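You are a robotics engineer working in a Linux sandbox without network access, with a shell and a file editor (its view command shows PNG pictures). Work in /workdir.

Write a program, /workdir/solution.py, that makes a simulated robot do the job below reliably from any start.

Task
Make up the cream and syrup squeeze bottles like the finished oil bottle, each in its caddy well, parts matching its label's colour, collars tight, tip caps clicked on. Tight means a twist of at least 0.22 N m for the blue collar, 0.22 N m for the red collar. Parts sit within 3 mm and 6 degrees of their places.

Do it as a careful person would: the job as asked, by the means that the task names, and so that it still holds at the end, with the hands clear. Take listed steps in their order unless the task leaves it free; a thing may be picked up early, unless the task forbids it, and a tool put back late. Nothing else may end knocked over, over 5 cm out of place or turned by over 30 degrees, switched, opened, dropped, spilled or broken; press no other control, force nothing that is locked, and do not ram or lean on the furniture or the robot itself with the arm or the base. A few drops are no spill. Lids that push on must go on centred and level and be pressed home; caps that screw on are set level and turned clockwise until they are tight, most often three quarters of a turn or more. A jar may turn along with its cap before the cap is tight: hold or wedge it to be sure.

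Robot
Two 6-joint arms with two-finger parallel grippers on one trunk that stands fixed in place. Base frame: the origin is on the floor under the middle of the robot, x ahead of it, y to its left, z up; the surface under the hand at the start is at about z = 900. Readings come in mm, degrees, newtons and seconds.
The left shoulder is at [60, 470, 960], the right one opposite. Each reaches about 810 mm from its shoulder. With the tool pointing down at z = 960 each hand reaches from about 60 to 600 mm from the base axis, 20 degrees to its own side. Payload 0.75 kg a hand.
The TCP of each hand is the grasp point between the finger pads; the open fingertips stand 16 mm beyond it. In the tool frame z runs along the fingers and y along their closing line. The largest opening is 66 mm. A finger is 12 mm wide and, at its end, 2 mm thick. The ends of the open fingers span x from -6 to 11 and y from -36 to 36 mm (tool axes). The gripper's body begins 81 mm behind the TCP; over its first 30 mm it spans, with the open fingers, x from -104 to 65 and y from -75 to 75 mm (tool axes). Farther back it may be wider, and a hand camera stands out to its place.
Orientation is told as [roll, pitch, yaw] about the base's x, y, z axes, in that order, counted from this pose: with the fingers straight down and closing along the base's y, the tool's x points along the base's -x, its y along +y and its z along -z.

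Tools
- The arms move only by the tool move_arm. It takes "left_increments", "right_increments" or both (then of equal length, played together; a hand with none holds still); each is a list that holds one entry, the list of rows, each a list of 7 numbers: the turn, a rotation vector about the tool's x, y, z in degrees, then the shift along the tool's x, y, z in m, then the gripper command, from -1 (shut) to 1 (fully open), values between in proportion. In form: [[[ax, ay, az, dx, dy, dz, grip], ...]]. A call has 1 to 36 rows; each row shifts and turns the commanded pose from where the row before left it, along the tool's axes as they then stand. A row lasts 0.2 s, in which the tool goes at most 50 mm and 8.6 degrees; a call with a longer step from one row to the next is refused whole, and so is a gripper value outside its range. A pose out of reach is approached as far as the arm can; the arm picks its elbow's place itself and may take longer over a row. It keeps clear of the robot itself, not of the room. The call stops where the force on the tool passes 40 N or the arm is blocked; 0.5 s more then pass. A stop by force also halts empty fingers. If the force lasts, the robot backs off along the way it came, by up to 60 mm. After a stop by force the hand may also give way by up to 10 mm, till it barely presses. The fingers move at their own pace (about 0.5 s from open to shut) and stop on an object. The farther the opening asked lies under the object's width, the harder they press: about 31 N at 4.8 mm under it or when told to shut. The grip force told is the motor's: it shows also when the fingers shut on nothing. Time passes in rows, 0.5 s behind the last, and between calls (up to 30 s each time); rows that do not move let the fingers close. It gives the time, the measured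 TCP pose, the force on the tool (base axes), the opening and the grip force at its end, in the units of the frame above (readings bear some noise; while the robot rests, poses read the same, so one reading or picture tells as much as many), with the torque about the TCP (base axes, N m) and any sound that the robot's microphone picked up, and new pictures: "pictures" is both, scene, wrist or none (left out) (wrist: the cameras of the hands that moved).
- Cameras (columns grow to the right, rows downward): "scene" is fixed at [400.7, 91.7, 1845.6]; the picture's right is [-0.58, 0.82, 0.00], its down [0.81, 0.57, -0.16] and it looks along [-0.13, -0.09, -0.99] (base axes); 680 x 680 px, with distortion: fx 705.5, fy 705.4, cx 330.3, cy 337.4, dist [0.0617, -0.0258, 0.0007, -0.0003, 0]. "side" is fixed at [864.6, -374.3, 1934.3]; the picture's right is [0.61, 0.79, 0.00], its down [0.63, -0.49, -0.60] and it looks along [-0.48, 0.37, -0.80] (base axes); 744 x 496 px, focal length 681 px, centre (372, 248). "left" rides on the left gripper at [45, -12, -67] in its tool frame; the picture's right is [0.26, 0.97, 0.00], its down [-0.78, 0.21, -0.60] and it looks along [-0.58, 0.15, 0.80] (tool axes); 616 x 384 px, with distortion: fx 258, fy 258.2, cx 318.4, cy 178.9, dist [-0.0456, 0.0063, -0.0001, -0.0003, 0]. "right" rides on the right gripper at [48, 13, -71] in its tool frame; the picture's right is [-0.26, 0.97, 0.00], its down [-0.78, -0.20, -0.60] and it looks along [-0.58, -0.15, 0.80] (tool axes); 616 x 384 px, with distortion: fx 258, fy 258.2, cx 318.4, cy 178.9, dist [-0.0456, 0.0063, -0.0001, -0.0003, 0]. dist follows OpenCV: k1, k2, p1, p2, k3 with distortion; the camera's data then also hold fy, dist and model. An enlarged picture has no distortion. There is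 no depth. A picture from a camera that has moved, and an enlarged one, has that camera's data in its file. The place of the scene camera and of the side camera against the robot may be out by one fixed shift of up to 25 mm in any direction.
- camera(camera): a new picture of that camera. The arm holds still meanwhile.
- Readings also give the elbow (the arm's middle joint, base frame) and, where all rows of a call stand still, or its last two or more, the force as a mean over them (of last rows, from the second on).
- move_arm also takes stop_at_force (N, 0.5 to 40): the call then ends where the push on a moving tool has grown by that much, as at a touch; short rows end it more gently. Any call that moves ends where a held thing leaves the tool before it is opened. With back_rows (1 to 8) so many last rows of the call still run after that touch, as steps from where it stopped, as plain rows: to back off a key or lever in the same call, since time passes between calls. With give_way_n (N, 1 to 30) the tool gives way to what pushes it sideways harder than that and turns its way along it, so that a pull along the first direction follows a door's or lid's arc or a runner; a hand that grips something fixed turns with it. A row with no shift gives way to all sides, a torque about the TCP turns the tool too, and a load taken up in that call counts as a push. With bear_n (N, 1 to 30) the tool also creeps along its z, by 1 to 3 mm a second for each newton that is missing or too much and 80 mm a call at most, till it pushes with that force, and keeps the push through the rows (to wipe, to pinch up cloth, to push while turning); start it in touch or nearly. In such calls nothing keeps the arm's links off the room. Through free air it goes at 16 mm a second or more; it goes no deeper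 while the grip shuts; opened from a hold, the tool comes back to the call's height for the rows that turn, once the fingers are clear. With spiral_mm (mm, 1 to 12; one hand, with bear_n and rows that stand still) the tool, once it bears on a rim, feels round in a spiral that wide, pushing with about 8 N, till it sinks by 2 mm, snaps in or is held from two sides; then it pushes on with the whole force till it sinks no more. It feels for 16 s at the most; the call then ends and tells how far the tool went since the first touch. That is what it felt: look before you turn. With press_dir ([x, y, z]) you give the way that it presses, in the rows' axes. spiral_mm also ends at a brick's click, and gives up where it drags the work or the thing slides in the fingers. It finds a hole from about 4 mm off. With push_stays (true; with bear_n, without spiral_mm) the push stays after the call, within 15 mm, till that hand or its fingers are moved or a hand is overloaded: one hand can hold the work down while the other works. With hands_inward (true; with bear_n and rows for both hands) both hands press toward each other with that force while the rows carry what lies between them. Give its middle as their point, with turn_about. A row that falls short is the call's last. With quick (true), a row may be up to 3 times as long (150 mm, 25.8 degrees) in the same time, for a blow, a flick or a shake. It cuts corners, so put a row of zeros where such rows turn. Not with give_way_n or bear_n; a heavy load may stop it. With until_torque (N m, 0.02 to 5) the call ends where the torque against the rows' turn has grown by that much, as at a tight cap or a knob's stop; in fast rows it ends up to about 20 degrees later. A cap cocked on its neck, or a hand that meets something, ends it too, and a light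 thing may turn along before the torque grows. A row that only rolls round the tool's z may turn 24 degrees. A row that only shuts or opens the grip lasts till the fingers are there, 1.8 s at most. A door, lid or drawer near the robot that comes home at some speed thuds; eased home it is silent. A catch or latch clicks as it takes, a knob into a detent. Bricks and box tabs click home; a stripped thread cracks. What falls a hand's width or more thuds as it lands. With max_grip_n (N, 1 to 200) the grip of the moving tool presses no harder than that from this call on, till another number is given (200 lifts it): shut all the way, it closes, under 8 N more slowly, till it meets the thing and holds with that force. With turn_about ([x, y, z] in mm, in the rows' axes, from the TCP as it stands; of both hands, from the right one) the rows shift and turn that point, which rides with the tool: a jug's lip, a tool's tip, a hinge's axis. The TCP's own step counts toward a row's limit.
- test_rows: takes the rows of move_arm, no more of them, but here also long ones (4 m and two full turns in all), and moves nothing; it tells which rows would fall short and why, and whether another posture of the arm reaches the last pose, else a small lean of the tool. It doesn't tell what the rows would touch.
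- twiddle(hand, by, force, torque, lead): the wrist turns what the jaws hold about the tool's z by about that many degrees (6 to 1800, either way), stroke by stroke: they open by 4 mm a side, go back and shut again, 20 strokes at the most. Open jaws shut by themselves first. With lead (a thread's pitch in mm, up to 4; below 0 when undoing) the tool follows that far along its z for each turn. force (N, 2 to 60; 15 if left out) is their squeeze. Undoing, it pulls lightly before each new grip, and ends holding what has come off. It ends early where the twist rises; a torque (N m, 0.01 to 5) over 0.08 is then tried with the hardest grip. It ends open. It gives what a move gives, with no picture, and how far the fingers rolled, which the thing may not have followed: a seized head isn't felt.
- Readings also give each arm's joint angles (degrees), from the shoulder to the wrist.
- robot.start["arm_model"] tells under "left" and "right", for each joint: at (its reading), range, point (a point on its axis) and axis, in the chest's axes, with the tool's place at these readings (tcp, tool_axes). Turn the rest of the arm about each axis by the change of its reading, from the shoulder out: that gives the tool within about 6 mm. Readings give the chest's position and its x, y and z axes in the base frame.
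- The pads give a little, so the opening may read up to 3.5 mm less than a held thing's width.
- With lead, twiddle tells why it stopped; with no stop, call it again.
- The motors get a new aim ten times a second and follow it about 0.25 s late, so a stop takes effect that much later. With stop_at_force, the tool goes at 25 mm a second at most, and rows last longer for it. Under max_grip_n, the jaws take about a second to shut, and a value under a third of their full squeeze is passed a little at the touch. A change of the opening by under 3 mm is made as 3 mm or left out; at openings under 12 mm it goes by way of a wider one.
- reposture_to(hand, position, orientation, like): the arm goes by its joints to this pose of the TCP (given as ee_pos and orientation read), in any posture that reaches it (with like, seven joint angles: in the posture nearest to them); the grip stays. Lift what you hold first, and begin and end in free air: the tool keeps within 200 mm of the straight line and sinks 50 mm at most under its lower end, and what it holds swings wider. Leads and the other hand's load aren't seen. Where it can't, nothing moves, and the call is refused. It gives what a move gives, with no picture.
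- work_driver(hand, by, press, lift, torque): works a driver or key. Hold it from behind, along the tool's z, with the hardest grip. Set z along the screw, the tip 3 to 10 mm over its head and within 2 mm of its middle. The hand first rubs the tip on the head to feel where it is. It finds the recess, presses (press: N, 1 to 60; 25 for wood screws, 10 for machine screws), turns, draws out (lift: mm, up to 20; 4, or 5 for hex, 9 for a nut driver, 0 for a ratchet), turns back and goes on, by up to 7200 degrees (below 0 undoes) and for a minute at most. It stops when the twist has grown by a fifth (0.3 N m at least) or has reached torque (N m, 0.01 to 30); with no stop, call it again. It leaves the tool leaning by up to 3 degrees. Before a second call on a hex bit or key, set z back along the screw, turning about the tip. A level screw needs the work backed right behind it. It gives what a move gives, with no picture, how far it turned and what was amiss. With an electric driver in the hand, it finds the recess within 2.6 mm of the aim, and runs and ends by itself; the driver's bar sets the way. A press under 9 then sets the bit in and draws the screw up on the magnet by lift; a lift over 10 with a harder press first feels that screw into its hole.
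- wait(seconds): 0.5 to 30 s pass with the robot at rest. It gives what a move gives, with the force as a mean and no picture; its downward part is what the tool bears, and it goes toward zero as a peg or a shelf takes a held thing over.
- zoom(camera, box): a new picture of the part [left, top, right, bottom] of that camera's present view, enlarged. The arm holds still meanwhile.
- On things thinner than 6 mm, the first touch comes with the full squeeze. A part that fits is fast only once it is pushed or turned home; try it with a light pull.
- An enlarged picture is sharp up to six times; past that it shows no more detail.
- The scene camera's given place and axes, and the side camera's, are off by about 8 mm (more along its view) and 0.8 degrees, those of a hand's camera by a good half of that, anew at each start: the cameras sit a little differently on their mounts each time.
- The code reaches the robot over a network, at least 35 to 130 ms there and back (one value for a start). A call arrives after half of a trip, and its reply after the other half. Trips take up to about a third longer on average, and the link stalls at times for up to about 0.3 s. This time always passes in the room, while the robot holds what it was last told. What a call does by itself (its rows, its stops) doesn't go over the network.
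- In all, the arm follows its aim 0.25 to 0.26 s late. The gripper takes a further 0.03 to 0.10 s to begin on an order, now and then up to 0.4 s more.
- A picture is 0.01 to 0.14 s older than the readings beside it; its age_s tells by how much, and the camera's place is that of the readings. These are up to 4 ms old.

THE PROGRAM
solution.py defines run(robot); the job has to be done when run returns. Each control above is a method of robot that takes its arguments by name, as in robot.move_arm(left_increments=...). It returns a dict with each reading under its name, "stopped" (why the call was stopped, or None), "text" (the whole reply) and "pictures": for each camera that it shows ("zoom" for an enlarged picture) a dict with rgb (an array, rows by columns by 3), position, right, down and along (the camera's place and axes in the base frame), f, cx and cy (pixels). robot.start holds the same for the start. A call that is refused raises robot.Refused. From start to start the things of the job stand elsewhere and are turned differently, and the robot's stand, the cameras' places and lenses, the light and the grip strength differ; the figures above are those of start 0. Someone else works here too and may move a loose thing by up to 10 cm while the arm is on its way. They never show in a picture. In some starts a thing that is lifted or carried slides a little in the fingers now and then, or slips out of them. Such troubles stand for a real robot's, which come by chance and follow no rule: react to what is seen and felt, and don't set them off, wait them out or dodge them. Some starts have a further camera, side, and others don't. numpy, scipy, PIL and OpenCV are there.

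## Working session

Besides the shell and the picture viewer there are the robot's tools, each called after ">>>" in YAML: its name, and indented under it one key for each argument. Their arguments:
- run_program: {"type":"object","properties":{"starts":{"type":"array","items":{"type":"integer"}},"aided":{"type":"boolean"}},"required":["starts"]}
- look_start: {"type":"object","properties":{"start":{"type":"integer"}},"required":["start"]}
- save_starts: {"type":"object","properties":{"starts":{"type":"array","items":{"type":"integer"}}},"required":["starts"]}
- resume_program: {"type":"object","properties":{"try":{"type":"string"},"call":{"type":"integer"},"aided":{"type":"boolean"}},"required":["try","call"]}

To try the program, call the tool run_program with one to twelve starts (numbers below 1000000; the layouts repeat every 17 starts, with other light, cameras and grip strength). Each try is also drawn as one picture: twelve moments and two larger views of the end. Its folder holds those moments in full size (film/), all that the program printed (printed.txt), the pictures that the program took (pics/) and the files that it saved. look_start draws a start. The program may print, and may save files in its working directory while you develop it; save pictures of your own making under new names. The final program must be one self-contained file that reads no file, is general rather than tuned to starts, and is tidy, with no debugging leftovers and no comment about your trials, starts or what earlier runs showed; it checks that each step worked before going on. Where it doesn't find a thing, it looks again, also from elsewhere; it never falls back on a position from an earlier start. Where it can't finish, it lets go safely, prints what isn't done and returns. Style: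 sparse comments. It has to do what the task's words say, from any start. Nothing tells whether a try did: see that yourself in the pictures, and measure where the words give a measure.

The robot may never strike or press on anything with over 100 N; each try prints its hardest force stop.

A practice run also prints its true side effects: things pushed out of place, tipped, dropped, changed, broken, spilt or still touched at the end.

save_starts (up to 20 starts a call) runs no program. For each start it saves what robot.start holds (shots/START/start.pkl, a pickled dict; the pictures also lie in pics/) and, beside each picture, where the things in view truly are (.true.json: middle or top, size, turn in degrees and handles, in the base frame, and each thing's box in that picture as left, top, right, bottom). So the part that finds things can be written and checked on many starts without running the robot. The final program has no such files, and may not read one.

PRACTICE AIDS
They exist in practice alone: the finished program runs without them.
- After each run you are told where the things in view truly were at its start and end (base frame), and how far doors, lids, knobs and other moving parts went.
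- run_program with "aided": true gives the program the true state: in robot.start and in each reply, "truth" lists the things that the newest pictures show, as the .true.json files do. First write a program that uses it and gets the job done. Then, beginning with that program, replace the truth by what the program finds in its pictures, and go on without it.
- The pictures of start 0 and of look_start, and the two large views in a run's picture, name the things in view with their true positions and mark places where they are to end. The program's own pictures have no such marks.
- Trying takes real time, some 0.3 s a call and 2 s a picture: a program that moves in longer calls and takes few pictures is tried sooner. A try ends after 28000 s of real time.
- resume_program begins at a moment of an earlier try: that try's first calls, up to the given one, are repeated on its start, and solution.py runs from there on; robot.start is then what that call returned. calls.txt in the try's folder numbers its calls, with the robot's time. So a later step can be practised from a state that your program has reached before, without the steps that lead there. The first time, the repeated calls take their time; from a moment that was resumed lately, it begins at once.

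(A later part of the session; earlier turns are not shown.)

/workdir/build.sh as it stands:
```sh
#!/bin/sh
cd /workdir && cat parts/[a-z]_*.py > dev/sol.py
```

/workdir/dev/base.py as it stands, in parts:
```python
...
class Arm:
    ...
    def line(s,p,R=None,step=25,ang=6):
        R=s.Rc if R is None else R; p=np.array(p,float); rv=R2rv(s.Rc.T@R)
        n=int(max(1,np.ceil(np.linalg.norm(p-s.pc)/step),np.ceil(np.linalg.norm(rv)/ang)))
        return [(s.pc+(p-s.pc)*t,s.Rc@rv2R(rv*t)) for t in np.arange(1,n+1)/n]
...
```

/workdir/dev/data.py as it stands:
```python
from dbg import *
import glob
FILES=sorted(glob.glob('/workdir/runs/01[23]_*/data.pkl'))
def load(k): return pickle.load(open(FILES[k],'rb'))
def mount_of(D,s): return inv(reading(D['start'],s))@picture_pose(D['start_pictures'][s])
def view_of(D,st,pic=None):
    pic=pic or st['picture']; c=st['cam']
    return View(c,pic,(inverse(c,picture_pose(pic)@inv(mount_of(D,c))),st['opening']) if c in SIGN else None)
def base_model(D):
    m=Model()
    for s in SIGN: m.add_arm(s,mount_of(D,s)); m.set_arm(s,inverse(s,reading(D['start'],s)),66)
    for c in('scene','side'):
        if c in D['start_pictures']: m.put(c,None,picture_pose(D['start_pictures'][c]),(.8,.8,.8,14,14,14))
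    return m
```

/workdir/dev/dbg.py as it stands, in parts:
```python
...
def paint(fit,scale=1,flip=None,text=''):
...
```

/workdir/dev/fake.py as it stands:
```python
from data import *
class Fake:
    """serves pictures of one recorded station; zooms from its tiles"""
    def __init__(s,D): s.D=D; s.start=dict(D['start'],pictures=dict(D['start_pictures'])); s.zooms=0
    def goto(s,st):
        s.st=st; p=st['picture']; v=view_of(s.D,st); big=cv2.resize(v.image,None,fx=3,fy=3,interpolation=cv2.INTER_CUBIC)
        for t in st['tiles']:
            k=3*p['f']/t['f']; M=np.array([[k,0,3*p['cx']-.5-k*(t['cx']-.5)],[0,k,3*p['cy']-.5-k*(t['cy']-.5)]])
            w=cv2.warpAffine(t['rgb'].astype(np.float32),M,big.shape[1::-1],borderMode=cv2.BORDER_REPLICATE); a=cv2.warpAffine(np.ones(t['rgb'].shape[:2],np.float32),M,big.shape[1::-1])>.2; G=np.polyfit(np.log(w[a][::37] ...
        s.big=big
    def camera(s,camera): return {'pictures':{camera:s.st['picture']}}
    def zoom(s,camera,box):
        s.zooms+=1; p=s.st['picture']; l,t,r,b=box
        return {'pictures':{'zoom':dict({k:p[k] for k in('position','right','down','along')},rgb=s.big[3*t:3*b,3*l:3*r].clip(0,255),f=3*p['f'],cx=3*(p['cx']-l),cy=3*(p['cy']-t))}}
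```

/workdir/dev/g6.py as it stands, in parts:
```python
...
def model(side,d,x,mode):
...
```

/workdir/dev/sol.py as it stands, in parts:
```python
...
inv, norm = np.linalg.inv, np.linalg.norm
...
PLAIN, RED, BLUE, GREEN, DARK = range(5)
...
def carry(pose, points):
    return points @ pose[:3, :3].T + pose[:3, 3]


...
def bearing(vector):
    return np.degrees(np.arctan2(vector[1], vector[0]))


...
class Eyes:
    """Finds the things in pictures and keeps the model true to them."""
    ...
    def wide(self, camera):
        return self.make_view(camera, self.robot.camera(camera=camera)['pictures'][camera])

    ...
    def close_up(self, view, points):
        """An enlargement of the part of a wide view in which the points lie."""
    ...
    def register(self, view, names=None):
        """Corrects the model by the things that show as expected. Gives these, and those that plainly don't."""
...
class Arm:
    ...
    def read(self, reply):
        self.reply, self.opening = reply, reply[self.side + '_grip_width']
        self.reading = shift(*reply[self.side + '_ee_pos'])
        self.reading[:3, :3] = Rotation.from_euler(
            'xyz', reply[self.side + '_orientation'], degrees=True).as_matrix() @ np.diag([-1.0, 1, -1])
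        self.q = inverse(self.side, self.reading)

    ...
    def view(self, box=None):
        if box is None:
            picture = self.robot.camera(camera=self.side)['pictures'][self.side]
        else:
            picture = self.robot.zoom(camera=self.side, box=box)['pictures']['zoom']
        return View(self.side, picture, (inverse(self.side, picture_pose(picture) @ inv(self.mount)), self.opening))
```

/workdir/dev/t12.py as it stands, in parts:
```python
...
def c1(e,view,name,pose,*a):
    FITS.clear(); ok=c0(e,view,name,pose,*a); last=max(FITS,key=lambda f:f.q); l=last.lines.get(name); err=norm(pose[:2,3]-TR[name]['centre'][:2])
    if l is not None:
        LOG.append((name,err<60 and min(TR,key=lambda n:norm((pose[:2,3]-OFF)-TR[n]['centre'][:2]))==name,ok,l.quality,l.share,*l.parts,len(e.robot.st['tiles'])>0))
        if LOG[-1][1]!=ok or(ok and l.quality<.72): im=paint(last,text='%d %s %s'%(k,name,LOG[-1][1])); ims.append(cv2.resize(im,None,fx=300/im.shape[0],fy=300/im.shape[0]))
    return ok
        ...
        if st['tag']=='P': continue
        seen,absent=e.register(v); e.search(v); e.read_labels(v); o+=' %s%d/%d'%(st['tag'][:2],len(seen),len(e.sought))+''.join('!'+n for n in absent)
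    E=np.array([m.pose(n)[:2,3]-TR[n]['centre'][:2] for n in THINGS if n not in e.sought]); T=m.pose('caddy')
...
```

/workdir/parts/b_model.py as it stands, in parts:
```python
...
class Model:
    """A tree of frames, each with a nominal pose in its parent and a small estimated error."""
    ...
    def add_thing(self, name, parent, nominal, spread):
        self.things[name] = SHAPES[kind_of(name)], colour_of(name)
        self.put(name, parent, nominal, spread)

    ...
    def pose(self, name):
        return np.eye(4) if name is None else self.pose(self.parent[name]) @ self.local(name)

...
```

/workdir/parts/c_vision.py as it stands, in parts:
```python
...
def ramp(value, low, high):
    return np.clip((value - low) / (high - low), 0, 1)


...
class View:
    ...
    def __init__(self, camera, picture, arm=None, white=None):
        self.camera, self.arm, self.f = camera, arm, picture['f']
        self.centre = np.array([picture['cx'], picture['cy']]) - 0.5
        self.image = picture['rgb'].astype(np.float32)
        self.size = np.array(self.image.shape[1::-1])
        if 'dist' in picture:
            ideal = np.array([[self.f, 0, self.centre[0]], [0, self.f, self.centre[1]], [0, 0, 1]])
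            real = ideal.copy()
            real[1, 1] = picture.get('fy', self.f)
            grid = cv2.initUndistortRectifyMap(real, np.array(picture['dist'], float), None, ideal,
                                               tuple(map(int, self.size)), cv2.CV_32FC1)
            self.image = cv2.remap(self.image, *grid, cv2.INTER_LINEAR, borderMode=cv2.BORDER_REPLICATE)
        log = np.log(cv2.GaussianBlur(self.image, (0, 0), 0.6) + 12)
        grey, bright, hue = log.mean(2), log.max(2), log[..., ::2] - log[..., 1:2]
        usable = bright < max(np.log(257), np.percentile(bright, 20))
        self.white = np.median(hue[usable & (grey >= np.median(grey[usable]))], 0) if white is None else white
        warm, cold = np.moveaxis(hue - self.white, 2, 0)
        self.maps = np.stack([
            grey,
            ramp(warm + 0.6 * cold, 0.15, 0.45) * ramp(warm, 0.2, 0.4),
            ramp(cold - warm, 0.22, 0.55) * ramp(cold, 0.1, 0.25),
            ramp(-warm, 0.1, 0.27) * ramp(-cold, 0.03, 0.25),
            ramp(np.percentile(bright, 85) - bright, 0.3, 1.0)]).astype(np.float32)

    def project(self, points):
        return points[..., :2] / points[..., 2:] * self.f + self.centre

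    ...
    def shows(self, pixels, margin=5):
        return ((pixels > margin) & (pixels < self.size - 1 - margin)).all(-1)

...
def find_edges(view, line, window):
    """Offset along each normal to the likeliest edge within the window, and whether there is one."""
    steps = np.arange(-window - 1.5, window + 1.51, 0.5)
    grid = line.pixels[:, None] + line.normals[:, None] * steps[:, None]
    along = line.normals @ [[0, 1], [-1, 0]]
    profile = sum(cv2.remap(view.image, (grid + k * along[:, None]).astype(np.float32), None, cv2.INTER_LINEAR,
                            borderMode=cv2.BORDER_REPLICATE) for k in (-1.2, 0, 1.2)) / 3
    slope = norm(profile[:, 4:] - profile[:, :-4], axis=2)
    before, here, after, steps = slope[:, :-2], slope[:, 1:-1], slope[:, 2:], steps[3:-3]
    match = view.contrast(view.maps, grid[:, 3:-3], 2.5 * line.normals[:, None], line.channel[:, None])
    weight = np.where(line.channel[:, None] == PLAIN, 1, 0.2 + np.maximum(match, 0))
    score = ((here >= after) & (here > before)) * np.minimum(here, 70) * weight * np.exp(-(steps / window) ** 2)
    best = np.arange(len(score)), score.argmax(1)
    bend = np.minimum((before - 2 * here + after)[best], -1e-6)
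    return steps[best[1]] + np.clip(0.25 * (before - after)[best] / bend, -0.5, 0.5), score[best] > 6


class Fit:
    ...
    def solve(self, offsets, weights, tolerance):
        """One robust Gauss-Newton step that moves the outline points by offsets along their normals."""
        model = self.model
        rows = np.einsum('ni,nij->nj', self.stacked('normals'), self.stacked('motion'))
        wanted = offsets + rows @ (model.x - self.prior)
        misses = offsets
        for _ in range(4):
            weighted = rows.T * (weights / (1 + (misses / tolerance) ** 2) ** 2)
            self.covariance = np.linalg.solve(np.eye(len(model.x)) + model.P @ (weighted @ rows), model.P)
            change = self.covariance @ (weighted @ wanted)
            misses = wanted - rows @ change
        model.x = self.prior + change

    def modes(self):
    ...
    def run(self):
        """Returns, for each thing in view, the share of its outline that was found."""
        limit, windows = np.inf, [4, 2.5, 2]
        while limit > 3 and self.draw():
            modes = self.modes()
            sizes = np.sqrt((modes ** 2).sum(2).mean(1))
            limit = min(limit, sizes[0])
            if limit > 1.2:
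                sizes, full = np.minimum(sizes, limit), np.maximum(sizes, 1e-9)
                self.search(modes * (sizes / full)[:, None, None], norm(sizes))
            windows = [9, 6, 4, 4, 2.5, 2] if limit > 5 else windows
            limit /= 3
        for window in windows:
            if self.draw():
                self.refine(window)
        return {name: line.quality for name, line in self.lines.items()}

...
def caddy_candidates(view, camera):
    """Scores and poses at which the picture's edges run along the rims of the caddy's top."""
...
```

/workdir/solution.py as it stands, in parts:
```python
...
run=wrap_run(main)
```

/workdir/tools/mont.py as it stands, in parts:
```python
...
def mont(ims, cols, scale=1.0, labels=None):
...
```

View /workdir/view/a.png

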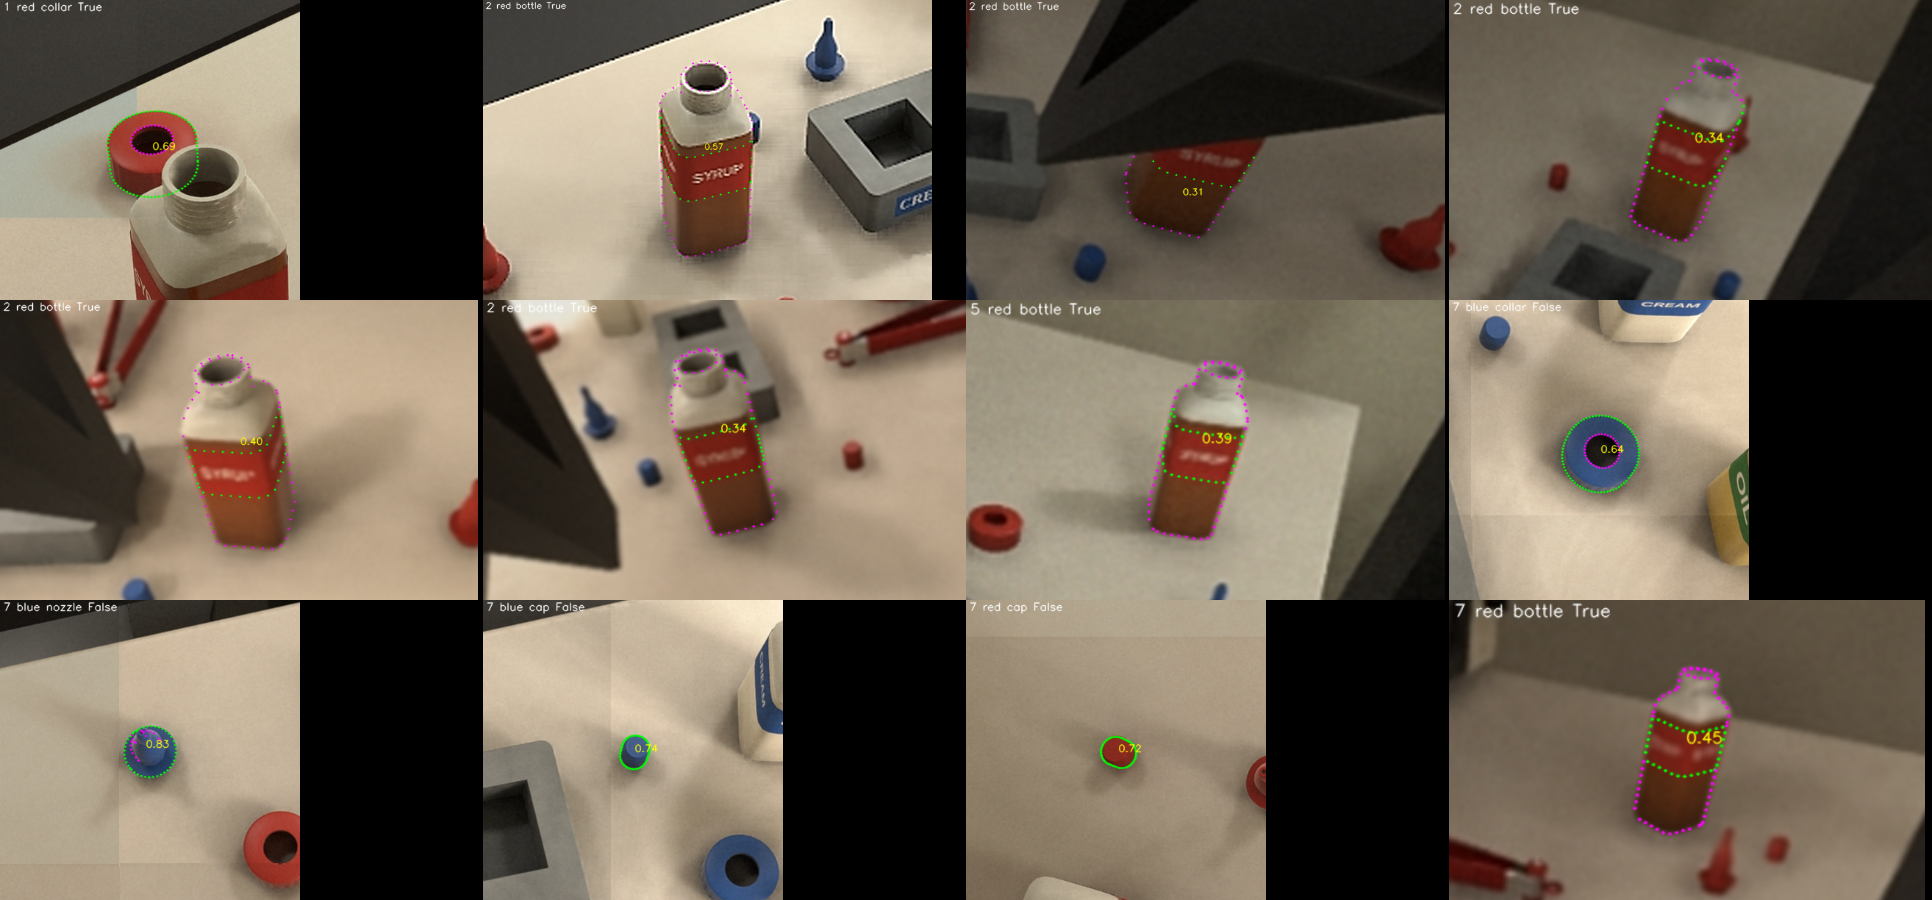

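```bash
cd /workdir; python3 - <<'E'
s=open('parts/c_vision.py').read()
s=s.replace("ramp(warm + 0.6 * cold, 0.15, 0.45) * ramp(warm, 0.2, 0.4),","ramp(warm, 0.2, 0.45) * ramp(cold / np.maximum(warm, 0.1), -0.55, -0.3),")
s=s.replace("        model.x = self.prior + change\n","        model.x, self.surprise = self.prior + change, change @ weighted @ misses\n")
open('parts/c_vision.py','w').write(s)
s=open('dev/t12.py').read()
s=s.replace("    if l is not None:","    if len(sys.argv)>1: print('  ',name,ok,['%.2f/%.0f'%(f.q,getattr(f,'surprise',0)) for f in FITS],e.model.x[e.model.slot[view.camera]]*[57,57,57,1,1,1])\n    if l is not None:")
open('dev/t12.py','w').write(s)
E
./build.sh; python3 dev/t12.py 7 2 | cut -c1-150
cat > dev/t13.py <<'E'
from data import *
A=[];B=[]
for k in range(17):
    D=load(k); m,poses=pickle.load(open(f'/workdir/dev/cal{k}.pkl','rb'))
    for st,p in zip(D['stations'],poses):
        if not p or 'red bottle' not in p[1] or p[1]['red bottle'].share<.8 or st['tag']=='scene': continue
        v=view_of(D,st); C=inv(m.pose('red bottle'))@p[0]; log=np.log(cv2.GaussianBlur(v.image,(0,0),.6)+12); hue=log[...,::2]-log[...,1:2]-v.white
        d=C[:2,3]/norm(C[:2,3])
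        for L,z in((A,(15,25,35)),(B,(57,82))):
            P=np.array([(*d*24,zz) for zz in z]); u=np.rint(v.project(carry(inv(C),P))).astype(int)
            if v.shows(u).all(): h=hue[u[:,1],u[:,0]].mean(0); L.append((*h,h[1]/h[0]))
for L in(A,B): print(*[np.percentile(L,q,axis=0) for q in(3,50,97)])
E
python3 dev/t13.py
```

```text
   caddy True ['0.84/36'] [-1.98 -4.08  1.25  0.64 -0.55 -0.67]
   green oil False ['0.23/1', '0.34/0', '0.45/7'] [-1.98 -4.08  1.25  0.64 -0.55 -0.67]
   blue collar True ['0.64/0'] [-1.9  -4.07  1.24  0.64 -0.4  -0.3 ]
   red collar False ['0.42/0'] [-1.9  -4.07  1.24  0.64 -0.4  -0.3 ]
   blue nozzle True ['0.83/1'] [-1.89 -3.88  1.37  0.56 -0.24  0.17]
   red nozzle False ['0.58/0'] [-1.89 -3.88  1.37  0.56 -0.24  0.17]
   red nozzle False ['0.17/3'] [-1.89 -3.88  1.37  0.56 -0.24  0.17]
   blue bottle False ['0.35/1', '0.27/11', '0.32/16'] [-1.89 -3.88  1.37  0.56 -0.24  0.17]
   red bottle False ['0.42/2', '0.42/15', '0.18/7'] [-1.89 -3.88  1.37  0.56 -0.24  0.17]
   red bottle False ['0.22/1', '0.28/11', '0.10/2'] [-1.89 -3.88  1.37  0.56 -0.24  0.17]
   red bottle False ['0.12/5', '0.09/5', '0.07/3'] [-1.89 -3.88  1.37  0.56 -0.24  0.17]
   blue cap True ['0.74/1'] [-1.87 -3.79  1.3   0.51 -0.15  0.39]
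   red cap True ['0.70/1'] [-1.67 -3.74  1.31  0.47  0.2   0.98]
   green oil True ['0.89/4', '0.89/11', '0.46/15'] [ 0.06  0.53  0.42  1.01 -0.71 -7.  ]
   red collar True ['1.00/1'] [ 0.06  0.53  0.42  1.01 -0.71 -7.  ]
   blue bottle True ['0.91/4', '0.89/5', '0.37/9'] [ 0.06  0.53  0.42  1.01 -0.71 -7.  ]
   red bottle False ['0.17/3', '0.22/3', '0.23/3'] [ 0.06  0.53  0.42  1.01 -0.71 -7.  ]
   red nozzle True ['0.76/0'] [ 0.06  0.56  0.43  0.96 -0.72 -6.98]
   red bottle False ['0.19/1', '0.17/2', '0.17/2'] [ 0.06  0.56  0.43  0.96 -0.72 -6.98]
   red bottle True ['0.65/4', '0.49/16', '0.64/3'] [ 0.12  0.35  0.43  1.37 -0.58 -7.04]
7  sc0/5 A4/2!blue collar B8/1 C7/0 A10/0 B10/0 C8/0 err [ 5.5 -5. ] 2.2 blue -1.0 z 20 39s
   caddy True ['0.83/1'] [ 0.01 -0.16  0.17  0.03  1.12 11.42]
   blue collar True ['0.75/4'] [-0.39 -0.7   0.22  0.2   0.8   9.47]
   red collar True ['0.86/1'] [-0.56 -0.8   0.18  0.25  0.69  9.09]
   blue nozzle True ['0.97/0'] [-0.55 -0.75  0.1   0.22  0.73  9.49]
   red nozzle True ['0.98/1'] [-0.47 -0.62  0.08  0.13  0.86 10.15]
   blue bottle True ['0.87/7', '0.87/15', '0.29/9'] [-0.05 -0.64  0.09  0.15  1.27 10.88]
   red bottle False ['0.17/1', '0.16/5', '0.15/4'] [-0.05 -0.64  0.09  0.15  1.27 10.88]
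   red bottle False ['0.14/1', '0.16/8', '0.15/3'] [-0.05 -0.64  0.09  0.15  1.27 10.88]
   blue cap True ['1.00/0'] [-0.08 -0.65  0.09  0.16  1.23 10.78]
   red cap True ['1.00/0'] [-0.07 -0.64  0.11  0.16  1.24 10.77]
   green oil True ['0.74/3', '0.74/8', '0.74/24'] [-0.02  0.4  -0.11  0.88  7.21  9.53]
   red bottle True ['0.77/1', '0.75/12', '0.24/1'] [ 0.04  0.44 -0.12  0.6   7.97 10.01]
2  sc0/2 si7/0!blue cap A9/0 B9/0 C7/0 A7/0 B6/0 C8/0!blue nozzle err [-6.5  3.3] 1.7 blue -1.0 z 12 42s
caddy 1 2 ok 1.00 [0.83 1.   0.   0.83 0.   0.  ] [0.83 1.   0.   0.83 0.   0.  ]
bottle 1 4 ok 1.00 [0.67 0.8  0.64 0.69 0.7  0.92] [0.82 0.89 0.89 0.75 0.97 0.95]
bottle 0 8 ok 0.00 [0.42 0.93 0.71 0.45 0.99 0.77] [0.21 0.91 0.24 0.27 0.   0.26]
nozzle 1 3 ok 1.00 [0.78 0.6  0.84 0.24 0.92 1.  ] [0.97 0.6  1.   0.83 1.   1.  ]
nozzle 0 3 ok 0.33 [0.83 0.6  0.88 0.56 1.   1.  ] [0.58 0.6  0.59 0.45 1.   1.  ]
collar 1 3 ok 1.00 [0.76 1.   0.89 1.   0.96 0.68] [0.86 1.   0.91 1.   1.   0.84]
collar 0 2 ok 0.50 [0.64 1.   0.67 0.74 1.   1.  ] [0.53 1.   0.52 0.72 1.   0.84]
cap 1 2 ok 1.00 [1. 1. 1. 0. 1. 1.] [1. 1. 1. 0. 1. 1.]
cap 0 2 ok 1.00 [0.74 1.   0.74 0.   1.   1.  ] [0.72 1.   0.72 0.   1.   1.  ]
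oil 1 2 ok 1.00 [0.75 0.78 0.82 0.54 1.   0.92] [0.82 0.78 0.86 0.71 1.   0.93]
oil 0 1 ok 0.00 [0.45 0.7  0.58 0.49 0.27 0.45] [0.45 0.7  0.58 0.49 0.27 0.45]
[ 0.28 -0.42 -0.96] [ 0.4  -0.31 -0.77] [ 0.46 -0.13 -0.48]
[ 0.63 -0.18 -0.21] [ 0.97 -0.13 -0.14] [ 1.02 -0.09 -0.1 ]
```

```bash
cd /workdir; python3 - <<'E'
s=open('parts/c_vision.py').read()
old=s[s.index("    weight = np.where(line.channel"):s.index("    best = np.arange(len(score))")]
new='''    weight = np.where(line.channel[:, None] == PLAIN, (abs(steps) <= 4) * np.exp(-(steps / min(window, 4)) ** 2),
                      (0.2 + np.maximum(match, 0)) * np.exp(-(steps / window) ** 2))
    score = ((here >= after) & (here > before)) * np.minimum(here, 70) * weight
'''
s=s.replace(old,new)
s=s.replace("return {name: line.quality for name, line in self.lines.items()}","return {name: line.quality - max(self.surprise - 25, 0) / 50 for name, line in self.lines.items()}")
open('parts/c_vision.py','w').write(s)
s=open('dev/t12.py').read()
s=s.replace("if len(sys.argv)>1: print","if len(sys.argv)==2: print").replace("seen,absent=e.register(v);","seen,absent=e.register(v); SU.append(FITS[-1].surprise if seen else 0);").replace("LOG=[];","LOG=[]; SU=[];")
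s+="print('surprise',np.percentile(SU,[50,90,100]))\n"
open('dev/t12.py','w').write(s)
E
./build.sh; (python3 dev/t12.py 0 1 2 3 4 5 6 7 8 > /tmp/o1 &  python3 dev/t12.py 9 10 11 12 13 14 15 16 > /tmp/o2; wait); sleep 20; cat /tmp/o1 /tmp/o2 | cut -c1-150
```

```text
0  sc0/0 si10/0 A9/0 B9/0 C8/0 A4/0 B6/0 C7/0 err [-3.9  2.2] 1.1 blue -1.0 z 10 33s
1  sc0/0 A9/0 B8/0 C6/0 A9/0 B8/0 C9/0 err [ 8.7 -1.2] 1.3 blue -1.0 z 10 26s
2  sc0/2 si7/0!blue cap A9/0 B9/0 C7/0 A7/0 B6/0 C7/0!blue nozzle!green oil err [-6.7  3.6] 2.3 blue -1.0 z 12 33s
3  sc0/0 A8/0 B8/0 C8/0 A9/0 B9/0 C8/0 err [0.4 0.4] 1.8 blue -1.0 z 10 25s
4  sc0/0 si10/0 A9/0 B8/0 C8/0 A4/0 B6/0 C7/0!blue nozzle!blue cap err [ 2.4 -3.6] 1.7 blue 0.0 z 10 27s
5  sc0/1 A9/1 B7/1 C7/1 A1/0 B3/0!red bottle C10/0 err [1.5 3. ] 1.0 blue -1.0 z 14 30s
6  sc0/0 si10/0 A6/0 B8/0 C10/0 A5/0 B9/0 C8/0!blue nozzle err [ 5.4 -2.4] 1.2 blue -1.0 z 10 26s
7  sc0/5 A4/2!blue collar B8/1 C7/0 A10/0 B10/0 C8/0 err [ 5.6 -4.6] 1.8 blue -1.0 z 20 34s
8  sc0/1 si9/0 A9/0 B9/0 C9/0 A8/0 B9/0 C7/0 err [ 0.4 -2.2] 0.9 blue -1.0 z 10 26s
caddy 1 9 ok 1.00 [0.83 1.   0.   0.83 0.   0.  ] [0.94 1.   0.   0.94 0.   0.  ]
bottle 1 19 ok 0.95 [0.62 0.78 0.62 0.58 0.65 0.78] [0.88 0.89 0.95 0.79 1.   0.97]
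bottle 0 11 ok 0.00 [0.42 0.93 0.74 0.48 1.   0.82] [0.24 0.9  0.28 0.3  0.   0.26]
nozzle 1 17 ok 1.00 [0.86 0.55 0.89 0.59 0.99 0.95] [0.96 0.6  1.   0.83 1.   1.  ]
nozzle 0 3 ok 0.33 [0.79 0.6  0.84 0.56 1.   1.  ] [0.58 0.6  0.59 0.45 1.   1.  ]
collar 1 17 ok 1.00 [0.71 1.   0.71 0.93 0.99 0.67] [0.86 1.   0.91 1.   1.   0.9 ]
collar 0 2 ok 0.50 [0.63 1.   0.67 0.74 1.   1.  ] [0.52 1.   0.51 0.71 1.   0.84]
cap 1 16 ok 1.00 [0.88 1.   0.89 0.   1.   0.9 ] [0.98 1.   1.   0.   1.   1.  ]
cap 0 2 ok 1.00 [0.75 1.   0.75 0.   1.   1.  ] [0.73 1.   0.73 0.   1.   1.  ]
oil 1 9 ok 1.00 [0.75 0.56 0.83 0.64 1.   0.76] [0.87 0.73 0.94 0.84 1.   0.93]
oil 0 1 ok 0.00 [0.44 0.7  0.55 0.47 0.28 0.48] [0.44 0.7  0.55 0.47 0.28 0.48]
surprise [ 6.01 12.18 39.63]
9  sc0/1 A9/0 B9/0 C9/0 A5/0 B7/0 C8/0 err [ 2.2 -1.1] 1.4 blue -1.0 z 10 29s
10  sc0/1 si8/0!blue nozzle A7/0 B8/0 C8/0 A6/0 B7/0 C8/0 err [-1.  -4.1] 2.2 blue -1.0 z 10 26s
11  sc0/0 A4/0 B6/0 C9/0!blue nozzle A7/0 B9/0 C10/0 err [-2.3 -1.6] 1.1 blue 0.0 z 10 24s
12  sc0/1 si9/0 A9/0 B10/0 C10/0 A8/0 B9/0 C8/0 err [ 3.8 -4.7] 2.2 blue -1.0 z 11 28s
13  sc0/2 A6/1 B9/1 C9/1 A8/1 B9/1 C9/1 err [0.4 1.8] 1.9 blue -1.0 z 9 22s
14  sc0/0 si10/0 A6/0 B7/0 C8/0 A8/0 B7/0 C6/0 err [ 0.2 -1. ] 1.0 blue -1.0 z 10 28s
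15  sc0/0 A7/0 B9/0 C9/0 A6/0 B6/0 C9/0 err [-2.9 -2.1] 2.2 blue -1.0 z 10 25s
16  sc0/1 si9/0 A9/0 B9/0 C6/0 A6/0 B7/0 C8/0 err [-2.8 -2.3] 2.1 blue -1.0 z 10 29s
caddy 1 8 ok 1.00 [0.93 1.   0.   0.93 0.   0.  ] [0.98 1.   0.   0.98 0.   0.  ]
bottle 1 16 ok 1.00 [0.77 0.88 0.82 0.69 0.85 0.8 ] [0.88 0.89 0.92 0.83 1.   0.96]
nozzle 1 16 ok 1.00 [0.81 0.57 0.87 0.62 1.   0.96] [0.97 0.59 1.   0.87 1.   1.  ]
collar 1 16 ok 1.00 [0.76 1.   0.78 0.78 1.   0.78] [0.89 1.   0.91 1.   1.   0.97]
cap 1 16 ok 1.00 [0.87 1.   0.94 0.   1.   0.82] [0.99 1.   1.   0.   1.   1.  ]
oil 1 8 ok 0.88 [0.66 0.51 0.84 0.62 0.56 0.62] [0.84 0.73 0.9  0.84 1.   0.81]
surprise [ 5.54 10.37 16.51]
```

```bash
cd /workdir; cat > dev/t14.py <<'E'
from fake import *
ims=[]
D=load(7); r=Fake(D); m=Model(); arms={s:Arm(r,m,s) for s in SIGN}; e=Eyes(r,m,arms); r.goto(D['stations'][0]); v=e.wide('scene')
s,pose=caddy_candidates(v,m.pose('scene'))[0]; print(s,pose[:3,3],bearing(pose[:3,0]))
close=e.close_up(v,carry(pose,SHAPES['caddy'].rings.reshape(-1,3))); m.add_thing('caddy',None,pose,(0,0,2.5,150,150,0)); pin(m,v,'caddy',4)
for nm in('search','refine'):
    def mk(f0,nm=nm):
        def g(s,*a):
            f0(s,*a); print(nm,np.round(a[-1],1),m.x[m.slot['scene']]*[57,57,57,1,1,1],m.x[m.slot['caddy']]*[57,57,57,1,1,1],'%.1f'%s.surprise)
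        return g
    setattr(Fit,nm,mk(getattr(Fit,nm)))
f=Fit(m,close,['caddy']); print(f.run()); ims.append(paint(f))
D=load(13); m,poses=pickle.load(open('/workdir/dev/cal13.pkl','rb'))
for i in(0,3):
    v=view_of(D,D['stations'][i]); ims.append((v.image[...,::-1]*.6+np.dstack([v.maps[BLUE],v.maps[GREEN],v.maps[RED]])*100).astype(np.uint8))
cv2.imwrite('/workdir/view/a.png',mont(ims,3,.8))
E
python3 dev/t14.py
```

```text
0.756381239704228 [428.  -3. 900.] 0.0
search 17.1 [-0.64 -0.92  0.15  0.14  0.16  0.75] [ -0.    -0.    -1.5    6.34 -17.71   0.  ] 2.6
search 6.7 [-0.88 -0.5   0.01  0.09  3.67 11.12] [  0.    -0.    -1.57  14.1  -13.53   0.  ] 2.8
refine 9 [-0.49  0.07 -0.17 -0.    4.   11.91] [-0.    0.   -1.42  9.83 -1.97  0.  ] 1.6
refine 6 [-0.33  0.03 -0.17  0.    4.34 12.82] [ 0.    0.   -1.44  7.06 -2.16  0.  ] 1.5
refine 4 [-0.26  0.03 -0.17  0.    4.48 13.22] [ 0.   -0.   -1.44  6.05 -1.89  0.  ] 1.5
refine 4 [-0.18  0.01 -0.16  0.01  4.63 13.63] [ 0.    0.   -1.45  4.71 -1.95  0.  ] 1.5
refine 2.5 [-0.21  0.07 -0.18 -0.    4.64 13.64] [-0.    0.   -1.45  5.3  -0.96  0.  ] 1.6
refine 2 [-0.29  0.1  -0.19 -0.01  4.47 13.19] [-0.   -0.   -1.45  6.8  -0.73  0.  ] 1.6
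{'caddy': np.float64(0.9144144144144144)}
```

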